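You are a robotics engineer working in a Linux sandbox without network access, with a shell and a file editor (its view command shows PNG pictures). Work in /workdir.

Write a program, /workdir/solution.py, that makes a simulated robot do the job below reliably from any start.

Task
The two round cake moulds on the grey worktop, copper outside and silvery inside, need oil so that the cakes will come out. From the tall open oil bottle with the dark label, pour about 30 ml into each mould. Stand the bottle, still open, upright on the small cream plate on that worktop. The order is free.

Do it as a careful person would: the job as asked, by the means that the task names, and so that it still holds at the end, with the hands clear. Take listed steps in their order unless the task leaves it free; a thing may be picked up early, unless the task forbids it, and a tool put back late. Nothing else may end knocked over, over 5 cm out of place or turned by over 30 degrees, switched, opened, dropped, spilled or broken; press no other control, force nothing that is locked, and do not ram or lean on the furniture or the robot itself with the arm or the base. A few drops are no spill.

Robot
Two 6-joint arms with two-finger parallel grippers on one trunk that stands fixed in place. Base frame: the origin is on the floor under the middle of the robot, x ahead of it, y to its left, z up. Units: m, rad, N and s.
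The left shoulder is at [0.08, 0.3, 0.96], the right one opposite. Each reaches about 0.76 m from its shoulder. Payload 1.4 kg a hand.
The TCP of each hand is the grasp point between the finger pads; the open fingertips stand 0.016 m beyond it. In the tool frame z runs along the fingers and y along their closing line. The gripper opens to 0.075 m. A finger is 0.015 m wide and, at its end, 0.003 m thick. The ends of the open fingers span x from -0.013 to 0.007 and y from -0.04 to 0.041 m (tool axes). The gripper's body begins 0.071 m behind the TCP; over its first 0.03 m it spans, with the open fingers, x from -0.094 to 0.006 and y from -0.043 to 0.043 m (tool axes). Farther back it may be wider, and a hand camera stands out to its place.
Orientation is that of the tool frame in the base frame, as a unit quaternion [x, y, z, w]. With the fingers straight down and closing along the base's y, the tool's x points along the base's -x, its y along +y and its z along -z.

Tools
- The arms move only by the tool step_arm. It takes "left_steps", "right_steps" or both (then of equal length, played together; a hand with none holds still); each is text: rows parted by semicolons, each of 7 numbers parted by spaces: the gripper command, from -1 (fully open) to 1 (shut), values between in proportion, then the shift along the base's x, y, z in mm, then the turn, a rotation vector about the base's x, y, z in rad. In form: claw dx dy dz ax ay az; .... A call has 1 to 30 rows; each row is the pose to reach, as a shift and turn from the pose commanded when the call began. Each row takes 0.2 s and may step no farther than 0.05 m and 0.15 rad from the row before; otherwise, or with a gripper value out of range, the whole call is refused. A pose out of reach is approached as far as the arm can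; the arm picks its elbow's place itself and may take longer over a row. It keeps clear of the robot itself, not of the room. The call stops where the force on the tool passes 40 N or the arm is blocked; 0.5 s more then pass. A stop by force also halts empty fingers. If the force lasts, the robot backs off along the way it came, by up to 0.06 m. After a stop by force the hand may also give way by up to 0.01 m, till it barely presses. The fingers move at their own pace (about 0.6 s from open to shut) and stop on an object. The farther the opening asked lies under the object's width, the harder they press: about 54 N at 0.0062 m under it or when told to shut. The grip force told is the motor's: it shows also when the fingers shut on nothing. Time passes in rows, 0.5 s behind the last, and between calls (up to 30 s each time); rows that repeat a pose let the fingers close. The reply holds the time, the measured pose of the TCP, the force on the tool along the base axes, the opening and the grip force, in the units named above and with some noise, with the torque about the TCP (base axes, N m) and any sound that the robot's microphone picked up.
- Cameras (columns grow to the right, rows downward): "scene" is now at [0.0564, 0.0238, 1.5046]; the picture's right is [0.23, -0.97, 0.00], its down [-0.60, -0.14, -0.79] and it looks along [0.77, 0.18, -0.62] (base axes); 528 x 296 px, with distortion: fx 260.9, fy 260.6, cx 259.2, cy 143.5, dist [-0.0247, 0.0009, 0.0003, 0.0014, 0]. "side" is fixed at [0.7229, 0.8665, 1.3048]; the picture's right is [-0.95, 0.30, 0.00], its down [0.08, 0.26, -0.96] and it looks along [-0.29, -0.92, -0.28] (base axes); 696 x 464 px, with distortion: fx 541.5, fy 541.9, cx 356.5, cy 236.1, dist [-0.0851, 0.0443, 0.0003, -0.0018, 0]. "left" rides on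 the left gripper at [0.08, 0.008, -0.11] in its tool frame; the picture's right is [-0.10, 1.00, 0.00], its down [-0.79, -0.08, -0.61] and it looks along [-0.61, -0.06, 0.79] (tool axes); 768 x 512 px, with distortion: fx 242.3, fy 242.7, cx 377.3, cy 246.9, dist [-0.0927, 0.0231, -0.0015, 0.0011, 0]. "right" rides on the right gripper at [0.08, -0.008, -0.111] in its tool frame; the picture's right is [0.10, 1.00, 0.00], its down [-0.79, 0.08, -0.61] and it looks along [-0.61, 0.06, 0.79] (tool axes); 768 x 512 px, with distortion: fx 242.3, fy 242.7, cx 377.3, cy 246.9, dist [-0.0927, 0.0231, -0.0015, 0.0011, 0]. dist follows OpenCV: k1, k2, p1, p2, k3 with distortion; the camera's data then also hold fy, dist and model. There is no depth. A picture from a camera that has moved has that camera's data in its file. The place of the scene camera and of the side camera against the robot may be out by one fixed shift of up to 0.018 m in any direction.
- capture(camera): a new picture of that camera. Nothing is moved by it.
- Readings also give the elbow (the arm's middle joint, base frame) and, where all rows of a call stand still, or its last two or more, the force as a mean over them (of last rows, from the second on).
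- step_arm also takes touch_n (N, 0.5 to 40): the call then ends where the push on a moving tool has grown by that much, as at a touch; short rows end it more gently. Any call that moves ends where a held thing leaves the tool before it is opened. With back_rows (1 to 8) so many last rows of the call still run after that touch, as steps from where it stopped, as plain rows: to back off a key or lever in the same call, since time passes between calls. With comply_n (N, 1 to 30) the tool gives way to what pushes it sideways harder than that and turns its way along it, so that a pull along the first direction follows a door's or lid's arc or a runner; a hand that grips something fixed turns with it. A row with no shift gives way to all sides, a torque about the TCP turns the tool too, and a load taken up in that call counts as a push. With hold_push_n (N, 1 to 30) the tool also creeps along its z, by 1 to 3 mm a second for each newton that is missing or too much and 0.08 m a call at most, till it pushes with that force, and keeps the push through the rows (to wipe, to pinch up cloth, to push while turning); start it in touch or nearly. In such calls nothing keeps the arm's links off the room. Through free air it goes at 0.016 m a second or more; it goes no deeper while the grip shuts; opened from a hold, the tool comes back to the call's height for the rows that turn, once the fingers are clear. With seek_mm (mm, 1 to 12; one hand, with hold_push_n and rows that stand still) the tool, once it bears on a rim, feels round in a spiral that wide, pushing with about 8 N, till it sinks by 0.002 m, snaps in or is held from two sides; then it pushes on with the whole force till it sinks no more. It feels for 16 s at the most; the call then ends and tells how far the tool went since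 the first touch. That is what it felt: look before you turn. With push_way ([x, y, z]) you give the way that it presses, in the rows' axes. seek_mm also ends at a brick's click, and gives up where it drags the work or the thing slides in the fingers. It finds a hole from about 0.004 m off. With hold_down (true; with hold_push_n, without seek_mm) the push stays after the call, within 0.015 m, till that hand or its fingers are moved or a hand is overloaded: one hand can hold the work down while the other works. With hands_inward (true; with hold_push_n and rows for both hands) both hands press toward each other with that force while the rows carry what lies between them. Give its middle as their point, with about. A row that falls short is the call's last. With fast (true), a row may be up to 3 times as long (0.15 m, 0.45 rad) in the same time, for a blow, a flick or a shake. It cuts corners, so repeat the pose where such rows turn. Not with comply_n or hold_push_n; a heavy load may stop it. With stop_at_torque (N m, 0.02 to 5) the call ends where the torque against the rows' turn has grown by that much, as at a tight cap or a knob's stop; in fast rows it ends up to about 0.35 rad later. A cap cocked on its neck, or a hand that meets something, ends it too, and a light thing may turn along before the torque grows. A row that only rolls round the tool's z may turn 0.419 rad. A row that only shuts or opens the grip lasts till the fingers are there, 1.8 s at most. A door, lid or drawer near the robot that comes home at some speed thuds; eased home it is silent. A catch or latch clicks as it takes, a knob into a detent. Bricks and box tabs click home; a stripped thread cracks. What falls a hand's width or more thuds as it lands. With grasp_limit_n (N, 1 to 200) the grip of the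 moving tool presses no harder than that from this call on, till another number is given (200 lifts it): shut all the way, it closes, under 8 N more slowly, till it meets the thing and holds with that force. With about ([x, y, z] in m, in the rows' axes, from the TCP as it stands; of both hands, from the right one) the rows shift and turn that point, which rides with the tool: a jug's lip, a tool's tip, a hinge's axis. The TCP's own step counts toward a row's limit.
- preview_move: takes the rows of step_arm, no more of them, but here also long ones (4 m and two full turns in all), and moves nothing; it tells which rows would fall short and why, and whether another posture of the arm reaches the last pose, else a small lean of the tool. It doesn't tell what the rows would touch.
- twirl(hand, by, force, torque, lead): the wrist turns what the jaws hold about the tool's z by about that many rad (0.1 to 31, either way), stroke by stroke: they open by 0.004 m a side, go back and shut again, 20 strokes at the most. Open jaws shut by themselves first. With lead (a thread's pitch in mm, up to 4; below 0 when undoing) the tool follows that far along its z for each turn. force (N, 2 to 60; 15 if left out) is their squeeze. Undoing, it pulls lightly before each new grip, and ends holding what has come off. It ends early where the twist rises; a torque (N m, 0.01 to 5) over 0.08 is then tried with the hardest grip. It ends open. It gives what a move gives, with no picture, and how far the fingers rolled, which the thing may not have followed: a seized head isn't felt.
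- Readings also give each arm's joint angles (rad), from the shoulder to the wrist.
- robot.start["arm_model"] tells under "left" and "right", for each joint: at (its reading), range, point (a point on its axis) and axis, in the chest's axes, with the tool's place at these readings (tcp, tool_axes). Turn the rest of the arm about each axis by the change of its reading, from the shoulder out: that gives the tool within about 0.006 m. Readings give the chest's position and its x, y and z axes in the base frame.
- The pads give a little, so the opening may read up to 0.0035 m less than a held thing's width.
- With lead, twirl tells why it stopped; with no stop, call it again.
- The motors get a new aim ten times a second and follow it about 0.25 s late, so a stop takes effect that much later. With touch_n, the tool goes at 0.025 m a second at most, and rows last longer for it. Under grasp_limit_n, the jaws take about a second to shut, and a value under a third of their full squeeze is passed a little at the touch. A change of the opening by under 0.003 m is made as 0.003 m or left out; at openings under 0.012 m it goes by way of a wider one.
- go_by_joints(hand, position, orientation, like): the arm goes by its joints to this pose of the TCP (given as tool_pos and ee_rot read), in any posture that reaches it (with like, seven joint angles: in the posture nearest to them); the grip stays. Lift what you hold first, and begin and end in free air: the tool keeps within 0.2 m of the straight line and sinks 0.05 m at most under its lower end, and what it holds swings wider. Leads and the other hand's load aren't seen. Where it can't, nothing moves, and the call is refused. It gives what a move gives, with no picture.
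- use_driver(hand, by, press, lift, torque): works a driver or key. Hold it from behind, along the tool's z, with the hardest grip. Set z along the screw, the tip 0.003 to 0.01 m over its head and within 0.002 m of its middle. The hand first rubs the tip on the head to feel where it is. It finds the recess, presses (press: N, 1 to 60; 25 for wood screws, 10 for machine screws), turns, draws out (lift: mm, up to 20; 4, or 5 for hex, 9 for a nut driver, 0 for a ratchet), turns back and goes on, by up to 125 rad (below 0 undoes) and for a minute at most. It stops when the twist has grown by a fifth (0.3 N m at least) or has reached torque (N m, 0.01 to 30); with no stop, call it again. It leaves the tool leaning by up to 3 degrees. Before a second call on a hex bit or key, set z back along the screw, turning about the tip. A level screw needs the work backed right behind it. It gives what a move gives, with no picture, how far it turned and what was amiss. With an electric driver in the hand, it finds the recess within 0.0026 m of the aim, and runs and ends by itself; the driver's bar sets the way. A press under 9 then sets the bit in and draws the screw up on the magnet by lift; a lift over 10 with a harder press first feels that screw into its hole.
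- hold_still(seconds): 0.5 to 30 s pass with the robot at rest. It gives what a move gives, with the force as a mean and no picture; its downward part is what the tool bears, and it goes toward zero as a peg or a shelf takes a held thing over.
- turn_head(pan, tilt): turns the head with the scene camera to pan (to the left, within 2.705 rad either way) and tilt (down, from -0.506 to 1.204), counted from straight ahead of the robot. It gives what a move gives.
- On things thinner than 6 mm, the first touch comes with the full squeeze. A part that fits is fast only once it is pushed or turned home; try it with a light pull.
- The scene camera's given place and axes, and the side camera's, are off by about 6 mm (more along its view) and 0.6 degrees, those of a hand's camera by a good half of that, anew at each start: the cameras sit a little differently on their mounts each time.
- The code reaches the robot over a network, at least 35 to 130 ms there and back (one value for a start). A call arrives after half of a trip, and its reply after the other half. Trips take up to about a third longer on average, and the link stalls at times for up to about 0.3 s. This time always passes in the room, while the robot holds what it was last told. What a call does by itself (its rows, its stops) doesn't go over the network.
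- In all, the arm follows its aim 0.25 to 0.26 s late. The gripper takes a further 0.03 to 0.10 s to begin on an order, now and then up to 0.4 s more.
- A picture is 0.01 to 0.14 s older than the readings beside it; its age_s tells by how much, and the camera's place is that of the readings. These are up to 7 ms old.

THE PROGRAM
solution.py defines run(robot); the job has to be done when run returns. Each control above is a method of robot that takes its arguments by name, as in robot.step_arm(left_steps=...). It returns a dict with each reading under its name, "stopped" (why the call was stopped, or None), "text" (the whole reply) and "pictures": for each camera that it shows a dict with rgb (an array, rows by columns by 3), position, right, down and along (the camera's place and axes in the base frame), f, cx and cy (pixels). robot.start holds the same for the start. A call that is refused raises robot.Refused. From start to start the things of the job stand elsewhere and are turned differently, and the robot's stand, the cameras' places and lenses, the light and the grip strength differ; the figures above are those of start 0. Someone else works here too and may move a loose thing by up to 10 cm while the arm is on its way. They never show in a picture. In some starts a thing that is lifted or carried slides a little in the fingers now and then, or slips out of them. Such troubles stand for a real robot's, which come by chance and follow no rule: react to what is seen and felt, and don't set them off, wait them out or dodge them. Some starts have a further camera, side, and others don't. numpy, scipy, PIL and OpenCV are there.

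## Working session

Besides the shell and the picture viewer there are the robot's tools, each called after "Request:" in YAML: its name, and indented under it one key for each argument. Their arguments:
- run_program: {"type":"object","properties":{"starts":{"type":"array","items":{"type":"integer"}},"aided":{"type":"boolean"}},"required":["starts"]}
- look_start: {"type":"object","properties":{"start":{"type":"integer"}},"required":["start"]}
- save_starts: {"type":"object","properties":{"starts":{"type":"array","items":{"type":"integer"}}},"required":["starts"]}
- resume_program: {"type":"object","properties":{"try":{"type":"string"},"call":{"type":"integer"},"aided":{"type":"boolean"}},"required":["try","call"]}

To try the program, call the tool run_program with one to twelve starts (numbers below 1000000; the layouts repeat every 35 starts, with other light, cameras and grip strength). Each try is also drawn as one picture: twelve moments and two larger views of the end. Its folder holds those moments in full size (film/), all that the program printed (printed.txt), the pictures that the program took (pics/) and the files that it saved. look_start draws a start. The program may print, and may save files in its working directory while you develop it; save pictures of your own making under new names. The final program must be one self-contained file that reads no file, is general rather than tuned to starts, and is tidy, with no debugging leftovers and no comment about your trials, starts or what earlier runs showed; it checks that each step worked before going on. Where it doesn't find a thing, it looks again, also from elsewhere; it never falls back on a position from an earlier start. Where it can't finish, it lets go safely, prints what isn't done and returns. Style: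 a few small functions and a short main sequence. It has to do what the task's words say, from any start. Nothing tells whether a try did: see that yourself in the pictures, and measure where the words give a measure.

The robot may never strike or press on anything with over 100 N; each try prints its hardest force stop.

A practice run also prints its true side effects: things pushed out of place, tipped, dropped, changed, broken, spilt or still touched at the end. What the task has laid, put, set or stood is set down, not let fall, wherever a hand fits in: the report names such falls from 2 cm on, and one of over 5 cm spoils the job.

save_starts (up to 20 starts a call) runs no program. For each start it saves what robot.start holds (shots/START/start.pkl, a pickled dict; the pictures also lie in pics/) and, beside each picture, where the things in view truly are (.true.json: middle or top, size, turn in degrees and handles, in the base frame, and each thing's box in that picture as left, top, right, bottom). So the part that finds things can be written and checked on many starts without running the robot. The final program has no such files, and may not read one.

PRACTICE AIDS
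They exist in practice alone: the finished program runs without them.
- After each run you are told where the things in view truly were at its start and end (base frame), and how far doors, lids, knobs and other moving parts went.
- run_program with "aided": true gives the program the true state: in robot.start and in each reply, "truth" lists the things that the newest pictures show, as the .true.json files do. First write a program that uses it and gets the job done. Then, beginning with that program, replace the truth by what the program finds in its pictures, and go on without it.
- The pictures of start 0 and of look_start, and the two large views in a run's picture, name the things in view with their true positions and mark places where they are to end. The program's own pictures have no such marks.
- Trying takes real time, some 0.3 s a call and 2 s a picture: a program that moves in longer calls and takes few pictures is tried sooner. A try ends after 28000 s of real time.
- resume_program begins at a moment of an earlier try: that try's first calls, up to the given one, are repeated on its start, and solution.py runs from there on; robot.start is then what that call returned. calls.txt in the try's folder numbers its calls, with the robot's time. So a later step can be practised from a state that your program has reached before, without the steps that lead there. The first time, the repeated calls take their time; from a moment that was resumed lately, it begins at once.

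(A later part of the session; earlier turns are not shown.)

```bash
cd /workdir && mkdir -p dev && cat > dev/summ.py <<'E'
import pickle, json, glob, numpy as np
for s in range(40):
    d=pickle.load(open(f'shots/{s}/start.pkl','rb'))
    things={}
    for f in sorted(glob.glob(f'shots/{s}/pics/*.true.json')):
        for t in json.load(open(f))['things']:
            things[(t['name'],tuple(t['centre']))]=t
    print('==',s,list(d['pictures']),d['head pan, tilt'],'L',d['left_tool_pos'],'R',d['right_tool_pos'],'chest',d['chest position'])
    out=[]
    for (n,c),t in sorted(things.items()):
        if 'size' in t and n in('oil bottle','copper cake mould','dessert plate'):
            out.append(f"{n[:5]} {c} {t['size']} y{t['yaw']:.0f}")
    print('   ','; '.join(out))
    out=[]
    for (n,c),t in sorted(things.items()):
        if n not in('oil bottle','copper cake mould','dessert plate') and 'drawer' not in n and 'dial' not in n and 'button' not in n:
            out.append(f"{n} {c}")
    print('      ','; '.join(out))
E
python3 dev/summ.py
```

```text
== 0 ['scene', 'right', 'left', 'side'] [0.229, 0.663] L [0.3973, 0.2991, 0.8855] R [0.3975, -0.2995, 0.8849] chest [0.0001, -0.0001, 0.9598]
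    coppe (0.57, 0.15, 0.931) [0.168, 0.16, 0.082] y-90; coppe (0.59, 0.33, 0.931) [0.168, 0.16, 0.082] y-90; desse (0.563, -0.149, 0.901) [0.18, 0.18, 0.022] y101; oil b (0.66, 0.017, 1.059) [0.062, 0.062, 0.338] y-83
       battery table lamp (0.809, 0.325, 1.036); kitchen roll (0.75, 0.085, 1.002); lid (0.5, 0.03, 0.898); tea towel (0.696, -0.257, 1.126)
== 1 ['scene', 'right', 'left', 'side'] [-0.19, 0.757] L [0.3941, 0.3032, 0.8877] R [0.3987, -0.3003, 0.8845] chest [-0.0001, -0.0, 0.9599]
    coppe (0.548, -0.054, 0.931) [0.168, 0.16, 0.082] y177; coppe (0.59, 0.13, 0.931) [0.168, 0.16, 0.082] y-90; desse (0.57, -0.343, 0.901) [0.18, 0.18, 0.022] y97; oil b (0.63, -0.19, 1.059) [0.062, 0.062, 0.338] y-90
       bottle stopper (0.825, -0.2, 0.909); hob four zone key (0.504, 0.49, 0.896); hob one zone key (0.504, 0.61, 0.896); hob three zone key (0.504, 0.53, 0.896); hob two zone key (0.504, 0.57, 0.896); kitchen roll (0.75, -0.115, 1.002); lid (0.5, -0.17, 0.898); tea towel (0.696, -0.457, 1.126)
== 2 ['scene', 'right', 'left', 'side'] [-0.105, 0.742] L [0.3979, 0.2993, 0.8854] R [0.3976, -0.2971, 0.884] chest [-0.0001, 0.0, 0.9598]
    coppe (0.57, -0.05, 0.931) [0.168, 0.16, 0.082] y-90; coppe (0.59, 0.13, 0.931) [0.168, 0.16, 0.082] y-90; desse (0.566, -0.364, 0.901) [0.18, 0.18, 0.022] y114; oil b (0.59, -0.189, 1.059) [0.062, 0.062, 0.338] y-58
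       bottle stopper (0.825, -0.2, 0.909); hob four zone key (0.504, 0.49, 0.896); hob one zone key (0.504, 0.61, 0.896); hob three zone key (0.504, 0.53, 0.896); hob two zone key (0.504, 0.57, 0.896); kitchen roll (0.75, -0.115, 1.002); lid (0.5, -0.17, 0.898); tea towel (0.696, -0.457, 1.126)
== 3 ['scene', 'right', 'left', 'side'] [-0.04, 0.855] L [0.3961, 0.2974, 0.8876] R [0.3969, -0.3008, 0.8845] chest [0.0, 0.0001, 0.9601]
    coppe (0.57, 0.15, 0.931) [0.168, 0.16, 0.082] y-90; coppe (0.59, 0.33, 0.931) [0.168, 0.16, 0.082] y-90; desse (0.546, -0.164, 0.901) [0.18, 0.18, 0.022] y-121; oil b (0.63, 0.01, 1.059) [0.062, 0.062, 0.338] y-90
       battery table lamp (0.809, 0.325, 1.036); kitchen roll (0.75, 0.085, 1.002); lid (0.5, 0.03, 0.898); tea towel (0.696, -0.257, 1.126)
== 4 ['scene', 'right', 'left', 'side'] [-0.089, 0.682] L [0.3964, 0.2981, 0.8853] R [0.3043, -0.3025, 0.8842] chest [-0.0001, -0.0, 0.96]
    coppe (0.57, 0.05, 0.931) [0.168, 0.16, 0.082] y-90; coppe (0.59, 0.23, 0.931) [0.168, 0.16, 0.082] y-90; desse (0.523, -0.251, 0.901) [0.18, 0.18, 0.022] y-90; oil b (0.63, -0.09, 1.059) [0.062, 0.062, 0.338] y-90
       battery table lamp (0.809, 0.225, 1.036); hob four zone key (0.504, 0.59, 0.896); lid (0.5, -0.07, 0.898)
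== 5 ['scene', 'right', 'left', 'side'] [-0.147, 0.756] L [0.3935, 0.3008, 0.8915] R [0.398, -0.2996, 0.8846] chest [0.0001, 0.0, 0.9601]
    coppe (0.662, 0.045, 0.931) [0.168, 0.16, 0.082] y0; coppe (0.69, 0.23, 0.931) [0.168, 0.16, 0.082] y-90; desse (0.616, -0.271, 0.901) [0.18, 0.18, 0.022] y178; oil b (0.716, -0.085, 1.059) [0.062, 0.062, 0.338] y-82
       hob four zone key (0.604, 0.59, 0.896); hob three zone key (0.604, 0.63, 0.896); hob two zone key (0.604, 0.67, 0.896); lid (0.6, -0.07, 0.898)
== 6 ['scene', 'right', 'left', 'side'] [-0.01, 0.642] L [0.3972, 0.3024, 0.887] R [0.3991, -0.2998, 0.8856] chest [-0.0, -0.0002, 0.9599]
    coppe (0.57, 0.0, 0.931) [0.168, 0.16, 0.082] y-90; coppe (0.59, 0.18, 0.931) [0.168, 0.16, 0.082] y-90; desse (0.535, -0.323, 0.901) [0.18, 0.18, 0.022] y-112; oil b (0.602, -0.136, 1.059) [0.062, 0.062, 0.338] y-1
       battery table lamp (0.809, 0.175, 1.036); hob four zone key (0.504, 0.54, 0.896); hob three zone key (0.504, 0.58, 0.896); kitchen roll (0.75, -0.065, 1.002); lid (0.5, -0.12, 0.898); tea towel (0.696, -0.407, 1.126)
== 7 ['scene', 'right', 'left', 'side'] [-0.066, 0.885] L [0.3967, 0.2993, 0.887] R [0.3981, -0.3004, 0.8857] chest [-0.0001, 0.0001, 0.9601]
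    coppe (0.67, 0.05, 0.931) [0.168, 0.16, 0.082] y-90; coppe (0.69, 0.23, 0.931) [0.168, 0.16, 0.082] y-90; desse (0.664, -0.263, 0.901) [0.18, 0.18, 0.022] y136; oil b (0.73, -0.09, 1.059) [0.062, 0.062, 0.338] y-90
       hob four zone key (0.604, 0.59, 0.896); hob three zone key (0.604, 0.63, 0.896); hob two zone key (0.604, 0.67, 0.896); lid (0.6, -0.07, 0.898)
== 8 ['scene', 'right', 'left', 'side'] [0.065, 0.756] L [0.3942, 0.2977, 0.8905] R [0.3979, -0.3005, 0.8845] chest [0.0002, 0.0001, 0.96]
    coppe (0.62, 0.0, 0.931) [0.168, 0.16, 0.082] y-90; coppe (0.64, 0.18, 0.931) [0.168, 0.16, 0.082] y-90; desse (0.6, -0.273, 0.901) [0.18, 0.18, 0.022] y-5; oil b (0.758, -0.189, 1.059) [0.062, 0.062, 0.338] y-42
       hob four zone key (0.554, 0.54, 0.896); hob one zone key (0.554, 0.66, 0.896); hob three zone key (0.554, 0.58, 0.896); hob two zone key (0.554, 0.62, 0.896); lid (0.55, -0.12, 0.898); tea towel (0.746, -0.407, 1.126)
== 9 ['scene', 'right', 'left', 'side'] [-0.237, 0.766] L [0.3941, 0.2995, 0.8913] R [0.3991, -0.2994, 0.8854] chest [-0.0001, 0.0001, 0.9599]
    coppe (0.62, 0.0, 0.931) [0.168, 0.16, 0.082] y-90; coppe (0.64, 0.18, 0.931) [0.168, 0.16, 0.082] y-90; desse (0.61, -0.28, 0.901) [0.18, 0.18, 0.022] y-90; oil b (0.68, -0.14, 1.059) [0.062, 0.062, 0.338] y-90
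       hob four zone key (0.554, 0.54, 0.896); hob one zone key (0.554, 0.66, 0.896); hob three zone key (0.554, 0.58, 0.896); hob two zone key (0.554, 0.62, 0.896); lid (0.55, -0.12, 0.898); tea towel (0.746, -0.407, 1.126)
== 10 ['scene', 'right', 'left', 'side'] [0.063, 0.738] L [0.3968, 0.3013, 0.8846] R [0.3976, -0.303, 0.8843] chest [-0.0, -0.0001, 0.9599]
    coppe (0.57, 0.1, 0.931) [0.168, 0.16, 0.082] y-90; coppe (0.595, 0.284, 0.931) [0.168, 0.16, 0.082] y-5; desse (0.561, -0.19, 0.901) [0.18, 0.18, 0.022] y83; oil b (0.577, -0.032, 1.059) [0.062, 0.062, 0.338] y81
       battery table lamp (0.809, 0.275, 1.036); lid (0.5, -0.02, 0.898); tea towel (0.696, -0.307, 1.126)
== 11 ['scene', 'right', 'left', 'side'] [-0.134, 0.614] L [0.3994, 0.2994, 0.8848] R [0.3959, -0.3005, 0.8842] chest [-0.0, -0.0, 0.96]
    coppe (0.67, 0.05, 0.931) [0.168, 0.16, 0.082] y-90; coppe (0.69, 0.23, 0.931) [0.168, 0.16, 0.082] y-90; desse (0.621, -0.202, 0.901) [0.18, 0.18, 0.022] y176; oil b (0.769, -0.092, 1.059) [0.062, 0.062, 0.338] y2
       hob four zone key (0.604, 0.59, 0.896); hob three zone key (0.604, 0.63, 0.896); hob two zone key (0.604, 0.67, 0.896); lid (0.6, -0.07, 0.898)
== 12 ['scene', 'right', 'left', 'side'] [-0.169, 0.597] L [0.3974, 0.3029, 0.8862] R [0.3987, -0.3008, 0.8846] chest [-0.0002, 0.0, 0.9601]
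    coppe (0.59, 0.28, 0.931) [0.168, 0.16, 0.082] y-90; coppe (0.605, 0.091, 0.931) [0.168, 0.16, 0.082] y-177; desse (0.559, -0.213, 0.901) [0.18, 0.18, 0.022] y143; oil b (0.63, -0.04, 1.059) [0.062, 0.062, 0.338] y-90
       battery table lamp (0.809, 0.275, 1.036); lid (0.5, -0.02, 0.898); tea towel (0.696, -0.307, 1.126)
== 13 ['scene', 'right', 'left', 'side'] [-0.344, 0.524] L [0.3976, 0.301, 0.885] R [0.3964, -0.3027, 0.8843] chest [0.0001, -0.0001, 0.96]
    coppe (0.67, 0.05, 0.931) [0.168, 0.16, 0.082] y-90; coppe (0.7, 0.235, 0.931) [0.168, 0.16, 0.082] y92; desse (0.661, -0.27, 0.901) [0.18, 0.18, 0.022] y-128; oil b (0.697, -0.087, 1.059) [0.062, 0.062, 0.338] y-97
       hob four zone key (0.604, 0.59, 0.896); hob three zone key (0.604, 0.63, 0.896); hob two zone key (0.604, 0.67, 0.896); lid (0.6, -0.07, 0.898)
== 14 ['scene', 'right', 'left', 'side'] [0.321, 0.754] L [0.3957, 0.2999, 0.8886] R [0.3975, -0.3005, 0.8842] chest [0.0, -0.0, 0.9598]
    coppe (0.57, 0.15, 0.931) [0.168, 0.16, 0.082] y-90; coppe (0.59, 0.33, 0.931) [0.168, 0.16, 0.082] y-90; desse (0.552, -0.163, 0.901) [0.18, 0.18, 0.022] y92; oil b (0.589, -0.005, 1.059) [0.062, 0.062, 0.338] y-2
       battery table lamp (0.809, 0.325, 1.036); kitchen roll (0.75, 0.085, 1.002); lid (0.5, 0.03, 0.898); tea towel (0.696, -0.257, 1.126)
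== 15 ['scene', 'right', 'left', 'side'] [-0.19, 0.688] L [0.3978, 0.2999, 0.8851] R [0.3973, -0.3008, 0.8844] chest [0.0, 0.0001, 0.96]
    coppe (0.62, -0.05, 0.931) [0.168, 0.16, 0.082] y-90; coppe (0.64, 0.13, 0.931) [0.168, 0.16, 0.082] y-90; desse (0.583, -0.368, 0.901) [0.18, 0.18, 0.022] y-7; oil b (0.694, -0.189, 1.059) [0.062, 0.062, 0.338] y107
       hob four zone key (0.554, 0.49, 0.896); hob one zone key (0.554, 0.61, 0.896); hob three zone key (0.554, 0.53, 0.896); hob two zone key (0.554, 0.57, 0.896); lid (0.55, -0.17, 0.898)
== 16 ['scene', 'right', 'left', 'side'] [-0.351, 0.869] L [0.3995, 0.2997, 0.8854] R [0.3979, -0.2974, 0.8842] chest [-0.0, -0.0001, 0.9602]
    coppe (0.628, -0.043, 0.931) [0.168, 0.16, 0.082] y-179; coppe (0.702, 0.134, 0.931) [0.168, 0.16, 0.082] y-178; desse (0.655, -0.372, 0.901) [0.18, 0.18, 0.022] y143; oil b (0.707, -0.197, 1.059) [0.062, 0.062, 0.338] y-95
       hob four zone key (0.604, 0.49, 0.896); hob one zone key (0.604, 0.61, 0.896); hob three zone key (0.604, 0.53, 0.896); hob two zone key (0.604, 0.57, 0.896); lid (0.6, -0.17, 0.898)
== 17 ['scene', 'right', 'left', 'side'] [0.157, 0.805] L [0.3975, 0.2994, 0.8854] R [0.3967, -0.2995, 0.8846] chest [-0.0001, 0.0002, 0.96]
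    coppe (0.57, 0.05, 0.931) [0.168, 0.16, 0.082] y-90; coppe (0.59, 0.23, 0.931) [0.168, 0.16, 0.082] y-90; desse (0.557, -0.265, 0.901) [0.18, 0.18, 0.022] y-20; oil b (0.63, -0.09, 1.059) [0.062, 0.062, 0.338] y-90
       battery table lamp (0.809, 0.225, 1.036); hob four zone key (0.504, 0.59, 0.896); lid (0.5, -0.07, 0.898); tea towel (0.696, -0.357, 1.126)
== 18 ['scene', 'right', 'left', 'side'] [0.014, 0.665] L [0.3982, 0.2991, 0.8854] R [0.3937, -0.303, 0.8845] chest [0.0001, -0.0001, 0.9599]
    coppe (0.57, 0.0, 0.931) [0.168, 0.16, 0.082] y-90; coppe (0.59, 0.18, 0.931) [0.168, 0.16, 0.082] y-90; desse (0.589, -0.309, 0.901) [0.18, 0.18, 0.022] y-31; oil b (0.655, -0.137, 1.059) [0.062, 0.062, 0.338] y-1
       battery table lamp (0.809, 0.175, 1.036); hob four zone key (0.504, 0.54, 0.896); hob three zone key (0.504, 0.58, 0.896); kitchen roll (0.75, -0.065, 1.002); lid (0.5, -0.12, 0.898); tea towel (0.696, -0.407, 1.126)
== 19 ['scene', 'right', 'left', 'side'] [0.08, 0.745] L [0.3992, 0.2999, 0.8978] R [0.397, -0.3029, 0.8846] chest [-0.0001, 0.0, 0.9599]
    coppe (0.549, 0.096, 0.931) [0.168, 0.16, 0.082] y-177; coppe (0.596, 0.289, 0.931) [0.168, 0.16, 0.082] y-90; desse (0.526, -0.205, 0.901) [0.18, 0.18, 0.022] y86; oil b (0.698, -0.084, 1.059) [0.062, 0.062, 0.338] y81
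       battery table lamp (0.809, 0.275, 1.036); lid (0.5, -0.02, 0.898); tea towel (0.696, -0.307, 1.126)
== 20 ['scene', 'right', 'left', 'side'] [-0.346, 0.712] L [0.3976, 0.2976, 0.8854] R [0.397, -0.3028, 0.8844] chest [0.0, -0.0001, 0.96]
    coppe (0.67, 0.0, 0.931) [0.168, 0.16, 0.082] y-90; coppe (0.69, 0.18, 0.931) [0.168, 0.16, 0.082] y-90; desse (0.636, -0.307, 0.901) [0.18, 0.18, 0.022] y-113; oil b (0.714, -0.133, 1.059) [0.062, 0.062, 0.338] y-179
       hob four zone key (0.604, 0.54, 0.896); hob one zone key (0.604, 0.66, 0.896); hob three zone key (0.604, 0.58, 0.896); hob two zone key (0.604, 0.62, 0.896); lid (0.6, -0.12, 0.898)
== 21 ['scene', 'right', 'left', 'side'] [-0.255, 0.67] L [0.3969, 0.2979, 0.8853] R [0.3975, -0.2987, 0.8844] chest [-0.0001, -0.0001, 0.9602]
    coppe (0.67, 0.0, 0.931) [0.168, 0.16, 0.082] y-90; coppe (0.69, 0.18, 0.931) [0.168, 0.16, 0.082] y-90; desse (0.666, -0.316, 0.901) [0.18, 0.18, 0.022] y-34; oil b (0.685, -0.136, 1.059) [0.062, 0.062, 0.338] y-176
       hob four zone key (0.604, 0.54, 0.896); hob one zone key (0.604, 0.66, 0.896); hob three zone key (0.604, 0.58, 0.896); hob two zone key (0.604, 0.62, 0.896); lid (0.6, -0.12, 0.898)
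== 22 ['scene', 'right', 'left', 'side'] [-0.026, 0.649] L [0.3988, 0.2994, 0.8849] R [0.3994, -0.2988, 0.8839] chest [-0.0001, -0.0, 0.9601]
    coppe (0.57, 0.05, 0.931) [0.168, 0.16, 0.082] y-90; coppe (0.59, 0.23, 0.931) [0.168, 0.16, 0.082] y-90; desse (0.585, -0.244, 0.901) [0.18, 0.18, 0.022] y-172; oil b (0.657, -0.092, 1.059) [0.062, 0.062, 0.338] y-82
       battery table lamp (0.809, 0.225, 1.036); hob four zone key (0.504, 0.59, 0.896); lid (0.5, -0.07, 0.898); tea towel (0.696, -0.357, 1.126)
== 23 ['scene', 'right', 'left', 'side'] [-0.141, 0.686] L [0.3939, 0.3009, 0.8902] R [0.3993, -0.2972, 0.8845] chest [-0.0001, 0.0, 0.9599]
    coppe (0.62, -0.05, 0.931) [0.168, 0.16, 0.082] y-90; coppe (0.64, 0.13, 0.931) [0.168, 0.16, 0.082] y-90; desse (0.582, -0.361, 0.901) [0.18, 0.18, 0.022] y-90; oil b (0.68, -0.19, 1.059) [0.062, 0.062, 0.338] y-90
       hob four zone key (0.554, 0.49, 0.896); hob one zone key (0.554, 0.61, 0.896); hob three zone key (0.554, 0.53, 0.896); hob two zone key (0.554, 0.57, 0.896); lid (0.55, -0.17, 0.898)
== 24 ['scene', 'right', 'left', 'side'] [0.049, 0.693] L [0.3976, 0.2984, 0.8862] R [0.398, -0.2998, 0.8854] chest [0.0001, 0.0001, 0.96]
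    coppe (0.62, 0.0, 0.931) [0.168, 0.16, 0.082] y-90; coppe (0.64, 0.18, 0.931) [0.168, 0.16, 0.082] y-90; desse (0.614, -0.299, 0.901) [0.18, 0.18, 0.022] y-15; oil b (0.68, -0.14, 1.059) [0.062, 0.062, 0.338] y-90
       hob four zone key (0.554, 0.54, 0.896); hob one zone key (0.554, 0.66, 0.896); hob three zone key (0.554, 0.58, 0.896); hob two zone key (0.554, 0.62, 0.896); lid (0.55, -0.12, 0.898); tea towel (0.746, -0.407, 1.126)
== 25 ['scene', 'right', 'left', 'side'] [-0.393, 0.759] L [0.3968, 0.303, 0.8856] R [0.3968, -0.3013, 0.8845] chest [0.0001, 0.0, 0.9601]
    coppe (0.57, -0.05, 0.931) [0.168, 0.16, 0.082] y-90; coppe (0.59, 0.13, 0.931) [0.168, 0.16, 0.082] y-90; desse (0.545, -0.368, 0.901) [0.18, 0.18, 0.022] y160; oil b (0.583, -0.208, 1.059) [0.062, 0.062, 0.338] y178
       bottle stopper (0.825, -0.2, 0.909); hob four zone key (0.504, 0.49, 0.896); hob one zone key (0.504, 0.61, 0.896); hob three zone key (0.504, 0.53, 0.896); hob two zone key (0.504, 0.57, 0.896); kitchen roll (0.75, -0.115, 1.002); lid (0.5, -0.17, 0.898); tea towel (0.696, -0.457, 1.126)
== 26 ['scene', 'right', 'left', 'side'] [-0.028, 0.731] L [0.3981, 0.2996, 0.8846] R [0.3966, -0.3033, 0.8842] chest [0.0, -0.0001, 0.9599]
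    coppe (0.57, 0.1, 0.931) [0.168, 0.16, 0.082] y-90; coppe (0.614, 0.287, 0.931) [0.168, 0.16, 0.082] y-2; desse (0.555, -0.218, 0.901) [0.18, 0.18, 0.022] y135; oil b (0.63, -0.04, 1.059) [0.062, 0.062, 0.338] y-90
       battery table lamp (0.809, 0.275, 1.036); lid (0.5, -0.02, 0.898); tea towel (0.696, -0.307, 1.126)
== 27 ['scene', 'right', 'left', 'side'] [-0.264, 0.702] L [0.3984, 0.2991, 0.8865] R [0.3975, -0.3005, 0.8853] chest [0.0, 0.0, 0.9601]
    coppe (0.62, 0.05, 0.931) [0.168, 0.16, 0.082] y-90; coppe (0.64, 0.23, 0.931) [0.168, 0.16, 0.082] y-90; desse (0.597, -0.246, 0.901) [0.18, 0.18, 0.022] y-92; oil b (0.619, -0.086, 1.059) [0.062, 0.062, 0.338] y-16
       hob four zone key (0.554, 0.59, 0.896); hob three zone key (0.554, 0.63, 0.896); lid (0.55, -0.07, 0.898); tea towel (0.746, -0.357, 1.126)
== 28 ['scene', 'right', 'left', 'side'] [0.086, 0.649] L [0.3987, 0.2998, 0.8859] R [0.3984, -0.3007, 0.8844] chest [-0.0001, -0.0001, 0.96]
    coppe (0.59, 0.23, 0.931) [0.168, 0.16, 0.082] y-90; coppe (0.608, 0.045, 0.931) [0.168, 0.16, 0.082] y-92; desse (0.577, -0.27, 0.901) [0.18, 0.18, 0.022] y-47; oil b (0.646, -0.088, 1.059) [0.062, 0.062, 0.338] y1
       battery table lamp (0.809, 0.225, 1.036); hob four zone key (0.504, 0.59, 0.896); lid (0.5, -0.07, 0.898); tea towel (0.696, -0.357, 1.126)
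== 29 ['scene', 'right', 'left', 'side'] [-0.035, 0.841] L [0.3941, 0.2978, 0.8905] R [0.3982, -0.303, 0.8846] chest [0.0001, 0.0, 0.9599]
    coppe (0.57, 0.0, 0.931) [0.168, 0.16, 0.082] y-90; coppe (0.59, 0.18, 0.931) [0.168, 0.16, 0.082] y-90; desse (0.554, -0.325, 0.901) [0.18, 0.18, 0.022] y-8; oil b (0.71, -0.204, 1.059) [0.062, 0.062, 0.338] y104
       battery table lamp (0.809, 0.175, 1.036); hob four zone key (0.504, 0.54, 0.896); hob three zone key (0.504, 0.58, 0.896); hob two zone key (0.504, 0.62, 0.896); kitchen roll (0.75, -0.065, 1.002); lid (0.5, -0.12, 0.898); tea towel (0.696, -0.407, 1.126)
== 30 ['scene', 'right', 'left', 'side'] [-0.059, 0.677] L [0.393, 0.3029, 0.8896] R [0.3069, -0.3004, 0.8845] chest [-0.0, -0.0, 0.9598]
    coppe (0.57, 0.0, 0.931) [0.168, 0.16, 0.082] y-90; coppe (0.59, 0.18, 0.931) [0.168, 0.16, 0.082] y-90; desse (0.532, -0.326, 0.901) [0.18, 0.18, 0.022] y18; oil b (0.63, -0.14, 1.059) [0.062, 0.062, 0.338] y-90
       battery table lamp (0.809, 0.175, 1.036); hob four zone key (0.504, 0.54, 0.896); hob three zone key (0.504, 0.58, 0.896); lid (0.5, -0.12, 0.898)
== 31 ['scene', 'right', 'left', 'side'] [0.065, 0.721] L [0.394, 0.3004, 0.8916] R [0.3941, -0.2994, 0.8848] chest [0.0001, -0.0, 0.9599]
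    coppe (0.535, 0.098, 0.931) [0.168, 0.16, 0.082] y-90; coppe (0.59, 0.28, 0.931) [0.168, 0.16, 0.082] y-90; desse (0.55, -0.218, 0.901) [0.18, 0.18, 0.022] y-66; oil b (0.63, -0.04, 1.059) [0.062, 0.062, 0.338] y-90
       battery table lamp (0.809, 0.275, 1.036); lid (0.5, -0.02, 0.898); tea towel (0.696, -0.307, 1.126)
== 32 ['scene', 'right', 'left', 'side'] [0.087, 0.728] L [0.399, 0.298, 0.8858] R [0.398, -0.2993, 0.8847] chest [-0.0001, 0.0, 0.9598]
    coppe (0.62, 0.15, 0.931) [0.168, 0.16, 0.082] y-90; coppe (0.64, 0.33, 0.931) [0.168, 0.16, 0.082] y-90; desse (0.588, -0.173, 0.901) [0.18, 0.18, 0.022] y149; oil b (0.703, 0.009, 1.059) [0.062, 0.062, 0.338] y-43
       lid (0.55, 0.03, 0.898); tea towel (0.746, -0.257, 1.126)
== 33 ['scene', 'right', 'left', 'side'] [0.0, 0.59] L [0.3975, 0.2995, 0.8849] R [0.3962, -0.2969, 0.8842] chest [0.0001, 0.0001, 0.9602]
    coppe (0.57, 0.0, 0.931) [0.168, 0.16, 0.082] y-90; coppe (0.59, 0.18, 0.931) [0.168, 0.16, 0.082] y-90; desse (0.571, -0.306, 0.901) [0.18, 0.18, 0.022] y-154; oil b (0.663, -0.136, 1.059) [0.062, 0.062, 0.338] y96
       battery table lamp (0.809, 0.175, 1.036); hob four zone key (0.504, 0.54, 0.896); hob three zone key (0.504, 0.58, 0.896); kitchen roll (0.75, -0.065, 1.002); lid (0.5, -0.12, 0.898); tea towel (0.696, -0.407, 1.126)
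== 34 ['scene', 'right', 'left', 'side'] [-0.251, 0.805] L [0.3973, 0.3012, 0.8863] R [0.3065, -0.3021, 0.8844] chest [-0.0001, 0.0001, 0.96]
    coppe (0.57, 0.0, 0.931) [0.168, 0.16, 0.082] y-90; coppe (0.59, 0.18, 0.931) [0.168, 0.16, 0.082] y-90; desse (0.521, -0.257, 0.901) [0.18, 0.18, 0.022] y-98; oil b (0.673, -0.146, 1.059) [0.062, 0.062, 0.338] y-90
       battery table lamp (0.809, 0.175, 1.036); hob four zone key (0.504, 0.54, 0.896); hob three zone key (0.504, 0.58, 0.896); hob two zone key (0.504, 0.62, 0.896); lid (0.5, -0.12, 0.898)
== 35 ['scene', 'right', 'left', 'side'] [0.03, 0.768] L [0.3975, 0.299, 0.8859] R [0.3977, -0.3026, 0.8847] chest [0.0001, 0.0001, 0.9601]
    coppe (0.57, 0.15, 0.931) [0.168, 0.16, 0.082] y-90; coppe (0.59, 0.33, 0.931) [0.168, 0.16, 0.082] y-90; desse (0.563, -0.149, 0.901) [0.18, 0.18, 0.022] y101; oil b (0.66, 0.017, 1.059) [0.062, 0.062, 0.338] y-83
       battery table lamp (0.809, 0.325, 1.036); kitchen roll (0.75, 0.085, 1.002); lid (0.5, 0.03, 0.898); tea towel (0.696, -0.257, 1.126)
== 36 ['scene', 'right', 'left', 'side'] [-0.033, 0.73] L [0.3945, 0.2969, 0.8878] R [0.3994, -0.3006, 0.8855] chest [0.0, 0.0001, 0.9599]
    coppe (0.548, -0.054, 0.931) [0.168, 0.16, 0.082] y177; coppe (0.59, 0.13, 0.931) [0.168, 0.16, 0.082] y-90; desse (0.57, -0.343, 0.901) [0.18, 0.18, 0.022] y97; oil b (0.63, -0.19, 1.059) [0.062, 0.062, 0.338] y-90
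       bottle stopper (0.825, -0.2, 0.909); hob four zone key (0.504, 0.49, 0.896); hob three zone key (0.504, 0.53, 0.896); hob two zone key (0.504, 0.57, 0.896); kitchen roll (0.75, -0.115, 1.002); lid (0.5, -0.17, 0.898); tea towel (0.696, -0.457, 1.126)
== 37 ['scene', 'right', 'left', 'side'] [-0.354, 0.791] L [0.3983, 0.3015, 0.8852] R [0.3975, -0.2972, 0.8842] chest [-0.0, 0.0, 0.9599]
    coppe (0.57, -0.05, 0.931) [0.168, 0.16, 0.082] y-90; coppe (0.59, 0.13, 0.931) [0.168, 0.16, 0.082] y-90; desse (0.566, -0.364, 0.901) [0.18, 0.18, 0.022] y114; oil b (0.59, -0.189, 1.059) [0.062, 0.062, 0.338] y-58
       bottle stopper (0.825, -0.2, 0.909); hob four zone key (0.504, 0.49, 0.896); hob one zone key (0.504, 0.61, 0.896); hob three zone key (0.504, 0.53, 0.896); hob two zone key (0.504, 0.57, 0.896); kitchen roll (0.75, -0.115, 1.002); lid (0.5, -0.17, 0.898); tea towel (0.696, -0.457, 1.126)
== 38 ['scene', 'right', 'left', 'side'] [-0.028, 0.691] L [0.396, 0.2997, 0.8883] R [0.397, -0.2975, 0.8842] chest [0.0001, -0.0001, 0.9601]
    coppe (0.57, 0.15, 0.931) [0.168, 0.16, 0.082] y-90; coppe (0.59, 0.33, 0.931) [0.168, 0.16, 0.082] y-90; desse (0.546, -0.164, 0.901) [0.18, 0.18, 0.022] y-121; oil b (0.63, 0.01, 1.059) [0.062, 0.062, 0.338] y-90
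       battery table lamp (0.809, 0.325, 1.036); kitchen roll (0.75, 0.085, 1.002); lid (0.5, 0.03, 0.898); tea towel (0.696, -0.257, 1.126)
== 39 ['scene', 'right', 'left', 'side'] [0.201, 0.623] L [0.3967, 0.2993, 0.8851] R [0.305, -0.2979, 0.884] chest [0.0001, 0.0001, 0.9601]
    coppe (0.57, 0.05, 0.931) [0.168, 0.16, 0.082] y-90; coppe (0.59, 0.23, 0.931) [0.168, 0.16, 0.082] y-90; desse (0.523, -0.251, 0.901) [0.18, 0.18, 0.022] y-90; oil b (0.63, -0.09, 1.059) [0.062, 0.062, 0.338] y-90
       battery table lamp (0.809, 0.225, 1.036); hob four zone key (0.504, 0.59, 0.896); lid (0.5, -0.07, 0.898)
```

```bash
cd /workdir && cat > dev/mont.py <<'E'
import sys, numpy as np
from PIL import Image, ImageDraw
def mont(files, out, cols, scale=1.0, crop=None, labels=None):
    ims=[Image.open(f).convert('RGB') if isinstance(f,str) else Image.fromarray(f) for f in files]
    if crop: ims=[i.crop(crop) for i in ims]
    ims=[i.resize((int(i.width*scale),int(i.height*scale)),Image.LANCZOS) for i in ims]
    w=max(i.width for i in ims);h=max(i.height for i in ims)
    rows=(len(ims)+cols-1)//cols
    M=Image.new('RGB',(w*cols,h*rows))
    d=ImageDraw.Draw(M)
    for k,i in enumerate(ims):
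        M.paste(i,((k%cols)*w,(k//cols)*h))
        lab=labels[k] if labels else (files[k][-28:] if isinstance(files[k],str) else str(k))
        d.text(((k%cols)*w+2,(k//cols)*h+2),str(lab),fill=(255,255,0))
    M.save(out)
if __name__=='__main__':
    mont(sys.argv[4:],sys.argv[1],int(sys.argv[2]),float(sys.argv[3]))
E
python3 dev/mont.py dev/m1.png 3 1.0 $(for s in 1 2 3 4 5 6 8 10 11 19 25 29; do echo shots/$s/pics/000_scene.png; done)
```

```text
(no output)
```

View /workdir/dev/m1.png

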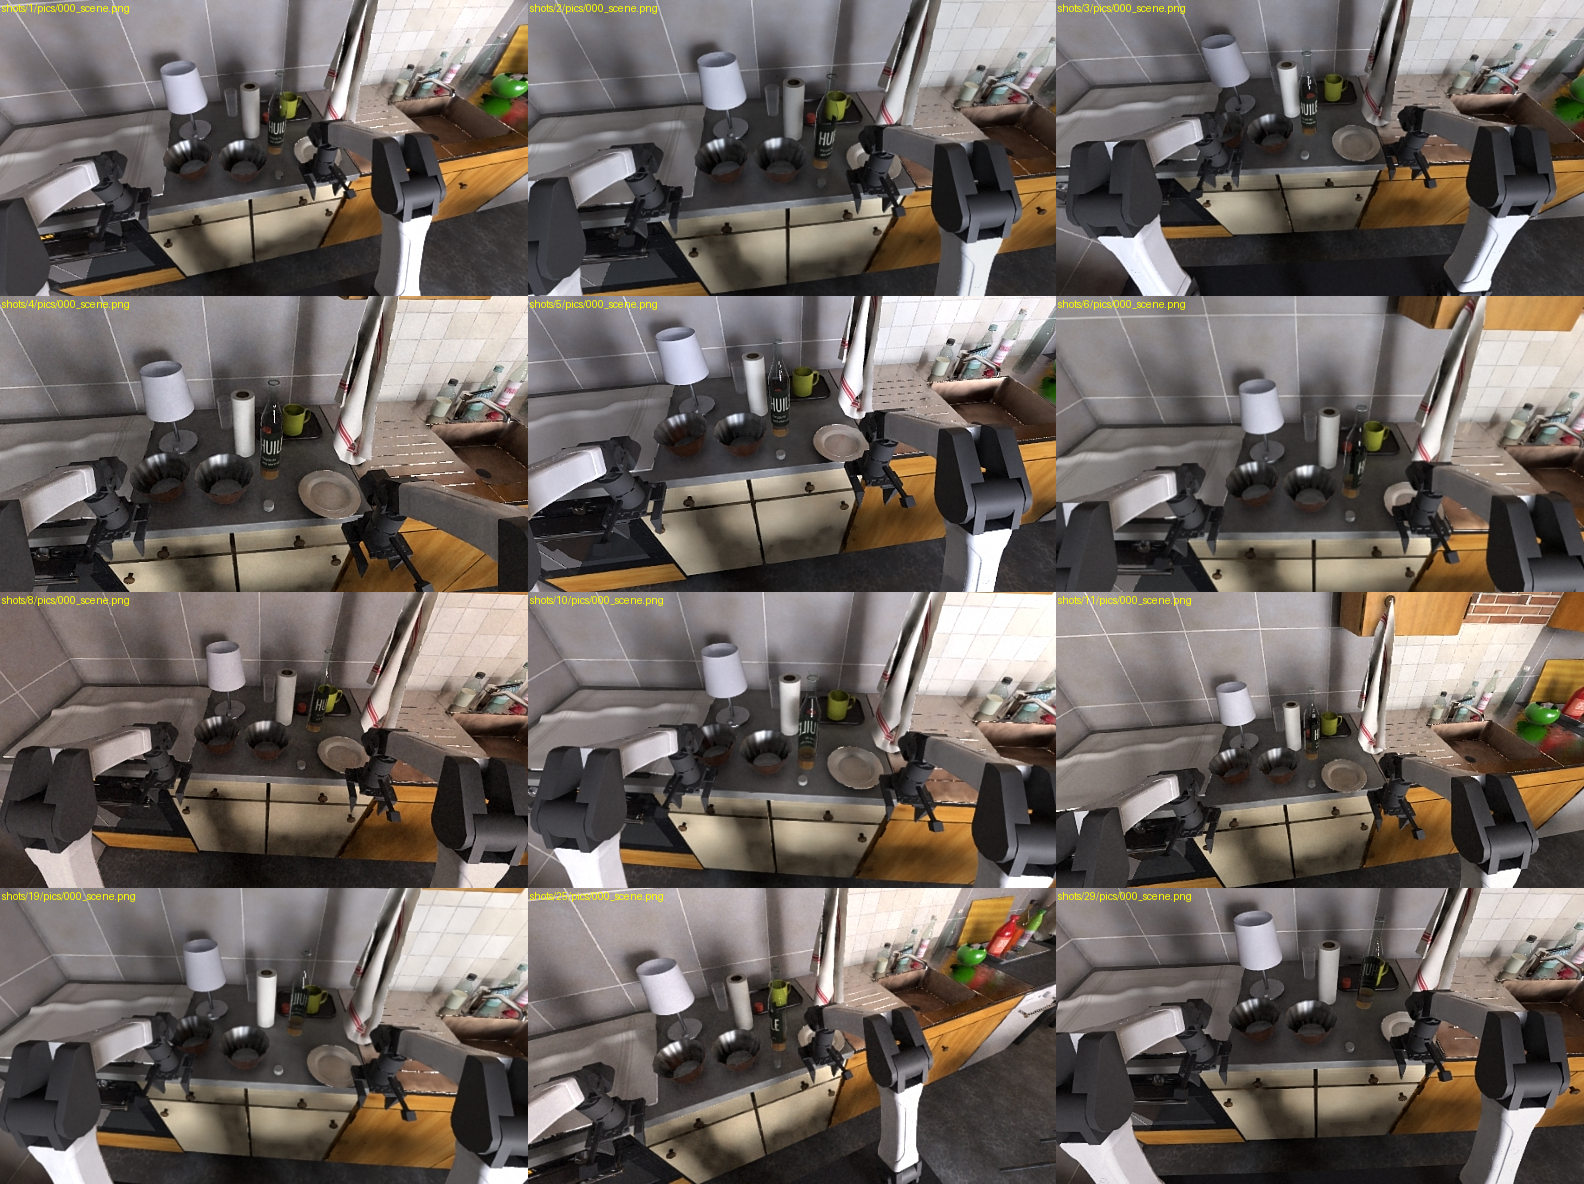

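```bash
cd /workdir && python3 - <<'E'
import json,sys
sys.path.insert(0,'dev')
from mont import mont
from PIL import Image
import numpy as np
ims=[];labs=[]
for s,c in [(4,'scene'),(5,'scene'),(2,'scene'),(10,'scene'),(2,'side'),(10,'side'),(25,'side'),(14,'side')]:
    t=[t for t in json.load(open(f'shots/{s}/pics/000_{c}.true.json'))['things'] if t['name']=='oil bottle']
    if not t: continue
    b=t[0]['box']; cx=(b[0]+b[2])/2; cy=(b[1]+b[3])/2; h=(b[3]-b[1])*0.6
    im=Image.open(f'shots/{s}/pics/000_{c}.png').crop((cx-h*0.6,cy-h,cx+h*0.6,cy+h)).resize((300,500),Image.LANCZOS)
    ims.append(np.array(im.convert('RGB')));labs.append(f'{s} {c}')
mont(ims,'dev/m1.png',4,1.0,labels=labs)
E
python3 dev/mont.py dev/m2.png 2 1.0 $(for s in 2 10 25 14; do echo shots/$s/pics/000_side.png; done)
```

```text
(no output)
```

View /workdir/dev/m1.png

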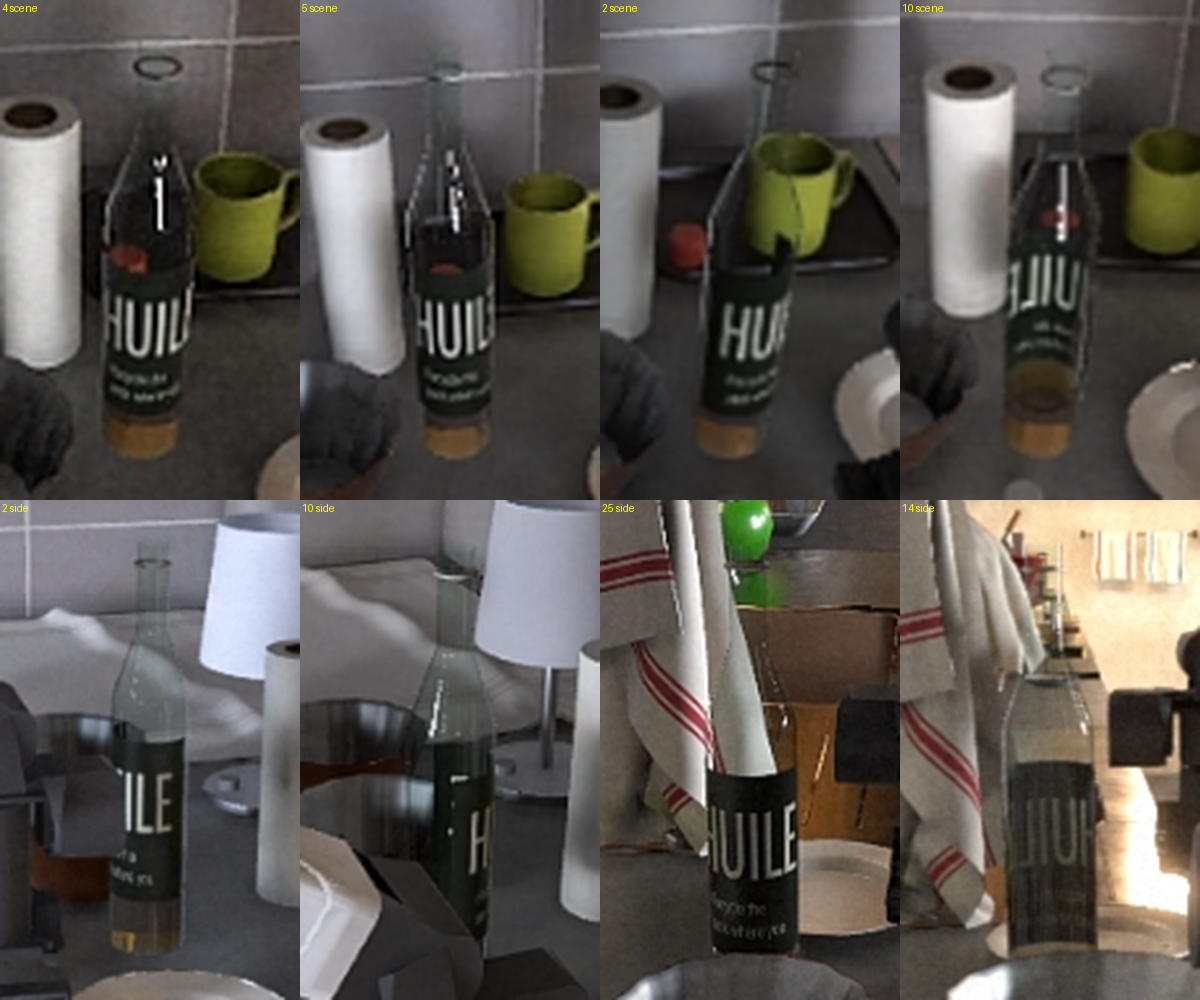

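View /workdir/dev/m2.png

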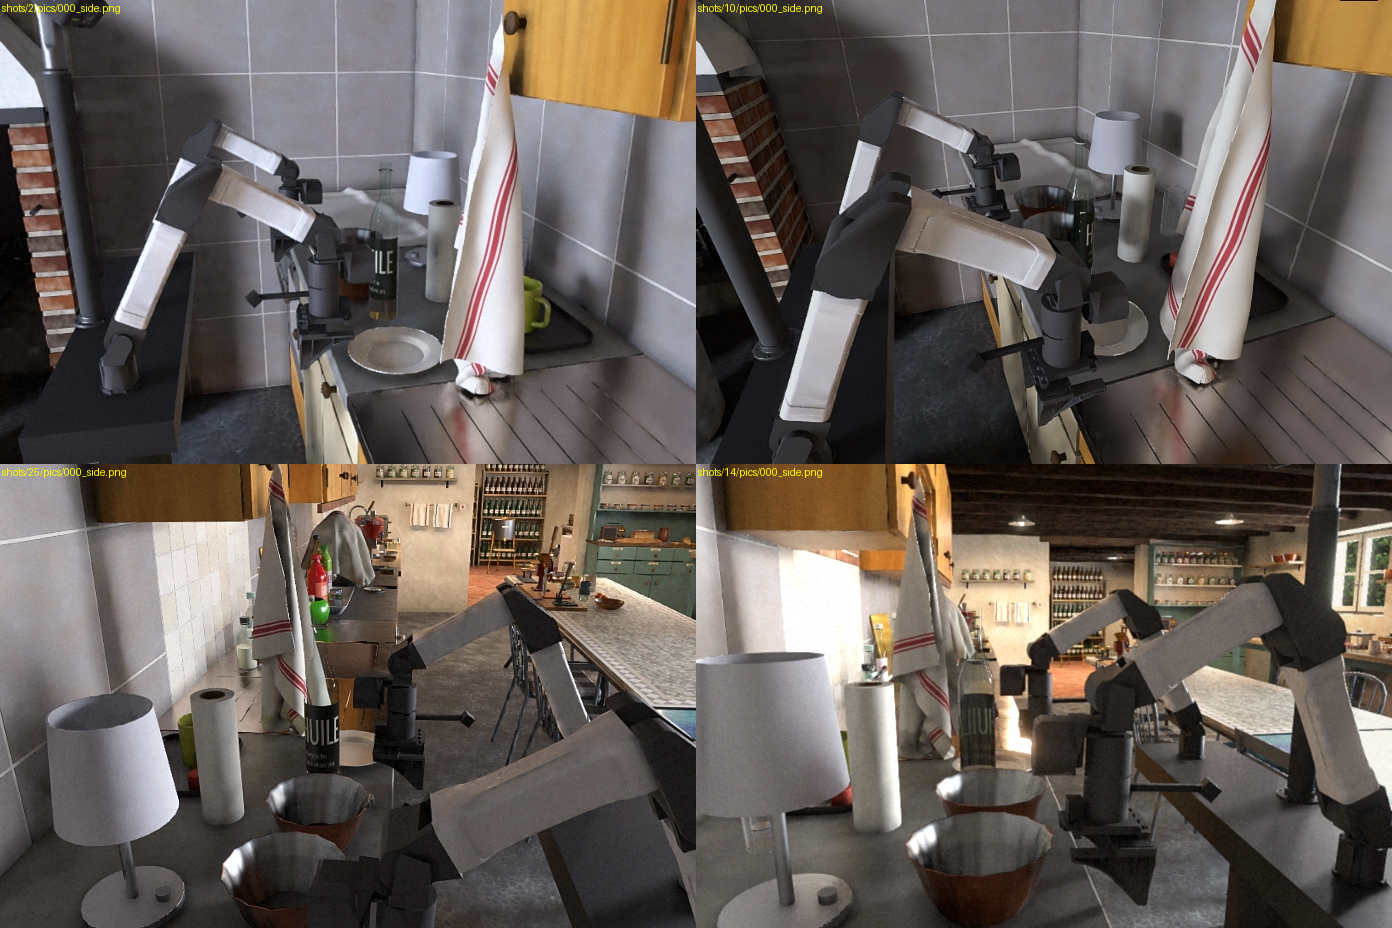

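```bash
cd /workdir && cat > dev/kin.py <<'E'
import pickle, numpy as np
from scipy.spatial.transform import Rotation as Rot
from scipy.optimize import least_squares
D=pickle.load(open('/workdir/shots/0/start.pkl','rb'))
AM=D['arm_model']; CH=np.array(D['chest position'])
def fk(hand,q,pts=False):
    m=AM[hand]; R=np.eye(3); t=np.zeros(3); P=[]
    for i in range(7):
        a=np.array(m['axis'][i]); p=np.array(m['point'][i])
        P.append(R@p+t+CH)
        if not a.any(): continue
        Ri=Rot.from_rotvec(a/np.linalg.norm(a)*(q[i]-m['at'][i])).as_matrix()
        t=R@(p-Ri@p)+t; R=R@Ri
    out=(R@np.array(m['tcp'])+t+CH, R@np.array(m['tool_axes']).T)
    return out+(np.array(P),) if pts else out
IDX=[0,1,3,4,5,6]
def ik(hand,p,R,q0=None):
    m=AM[hand]; rg=np.array(m['range'])[IDX]
    q0=np.array(m['at'] if q0 is None else q0,float)
    def f(x):
        q=q0.copy(); q[IDX]=x; pp,RR=fk(hand,q)
        return np.r_[pp-p,0.2*Rot.from_matrix(RR@R.T).as_rotvec()]
    r=least_squares(f,np.clip(q0[IDX],rg[:,0]+1e-4,rg[:,1]-1e-4),bounds=(rg[:,0],rg[:,1]))
    q=q0.copy(); q[IDX]=r.x
    return q,np.linalg.norm(r.fun)
def level(yaw,pitch=0.0,roll=0.0):
    R0=np.array([[0,0,1],[0,1,0],[-1,0,0]],float)
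    return Rot.from_euler('ZYX',[yaw,pitch,roll]).as_matrix()@R0
if __name__=='__main__':
    np.set_printoptions(precision=3,suppress=True,linewidth=150)
    for p,yaw,roll in [((.66,.017,1.04),20,0),((.77,-.09,1.04),15,0),((.58,-.2,1.04),10,0),((.45,-.25,1.04),10,0),((.40,-.3,1.1),0,0),((.655,-.372,1.05),-7,0),((.52,-.25,1.05),0,0),
        ((.64,.13,1.03),0,-95),((.6,.14,1.03),-15,-95),((.69,.03,1.03),0,-95),((.69,.03,1.03),20,-95),((.55,-.25,1.03),0,-95),((.72,.15,1.03),25,-95)]:
        q,e=ik('right',np.array(p),level(np.radians(yaw),0,np.radians(roll)),[0,.8,0,1.6,-.5,1.57,0])
        print(p,yaw,roll,q,round(e,4)); print('      ',fk('right',q,True)[2][3:].ravel())
E
python3 dev/kin.py
```

```text
(0.66, 0.017, 1.04) 20 0 [ 0.53   0.741  0.     1.354 -0.524  1.752  0.   ] 0.0
       [ 0.231 -0.2    1.155  0.44  -0.077  1.084  0.504 -0.04   1.123  0.537 -0.028  1.084]
(0.77, -0.09, 1.04) 15 0 [ 0.295  1.043  0.     0.803 -0.275  1.604  0.   ] 0.0
       [ 0.297 -0.228  1.093  0.539 -0.155  1.084  0.609 -0.133  1.123  0.643 -0.124  1.084]
(0.58, -0.2, 1.04) 10 0 [ 0.197  0.212  0.     2.159 -0.8    1.594  0.   ] 0.0
       [ 0.134 -0.285  1.218  0.344 -0.243  1.084  0.416 -0.229  1.123  0.451 -0.223  1.084]
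(0.45, -0.25, 1.04) 10 0 [ 0.093 -0.33   0.     2.663 -0.762  1.49   0.   ] 0.0
       [-0.005 -0.306  1.209  0.213 -0.286  1.084  0.286 -0.279  1.123  0.321 -0.273  1.084]
(0.4, -0.3, 1.1) 0 0 [ 0.    -0.71   0.     2.585 -0.304  1.571  0.   ] 0.0
       [-0.092 -0.3    1.16   0.16  -0.3    1.144  0.234 -0.3    1.183  0.269 -0.3    1.144]
(0.655, -0.372, 1.05) -7 0 [-0.12   0.43   0.     1.814 -0.673  1.573  0.   ] 0.0
       [ 0.189 -0.316  1.2    0.416 -0.343  1.094  0.49  -0.352  1.133  0.525 -0.356  1.094]
(0.52, -0.25, 1.05) 0 0 [ 0.169 -0.048  0.     2.398 -0.78   1.74   0.   ] 0.0
       [ 0.067 -0.299  1.223  0.281 -0.262  1.094  0.354 -0.25   1.133  0.389 -0.25   1.094]
(0.64, 0.13, 1.03) 0 -95 [ 0.846  1.451  0.     0.24  -0.135  2.363 -1.671] 0.0182
       [ 0.247 -0.089  0.991  0.413  0.099  1.022  0.462  0.154  1.062  0.497  0.156  1.023]
(0.6, 0.14, 1.03) -15 -95 [ 0.926  1.46   0.     0.24  -0.169  2.641 -1.699] 0.0369
       [ 0.23  -0.074  0.989  0.381  0.126  1.017  0.424  0.184  1.059  0.46   0.18   1.02 ]
(0.69, 0.03, 1.03) 0 -95 [ 0.679  1.245  0.     0.638 -0.312  2.25  -1.658] 0.0
       [ 0.27  -0.131  1.044  0.466  0.027  1.026  0.524  0.074  1.066  0.559  0.074  1.026]
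(0.69, 0.03, 1.03) 20 -95 [ 0.601  0.998  0.     1.122 -0.55   1.823 -1.658] 0.0
       [ 0.26  -0.163  1.103  0.458 -0.027  1.026  0.519  0.014  1.066  0.552  0.026  1.026]
(0.55, -0.25, 1.03) 0 -95 [ 0.282  0.284  0.     2.363 -1.076  1.853 -1.658] 0.0
       [ 0.15  -0.274  1.213  0.313 -0.227  1.026  0.384 -0.206  1.066  0.419 -0.206  1.026]
(0.72, 0.15, 1.03) 25 -95 [ 0.692  1.458  0.     0.24  -0.144  1.764 -1.666] 0.0364
       [ 0.277 -0.12   0.99   0.47   0.04   1.018  0.527  0.087  1.059  0.558  0.104  1.02 ]
```

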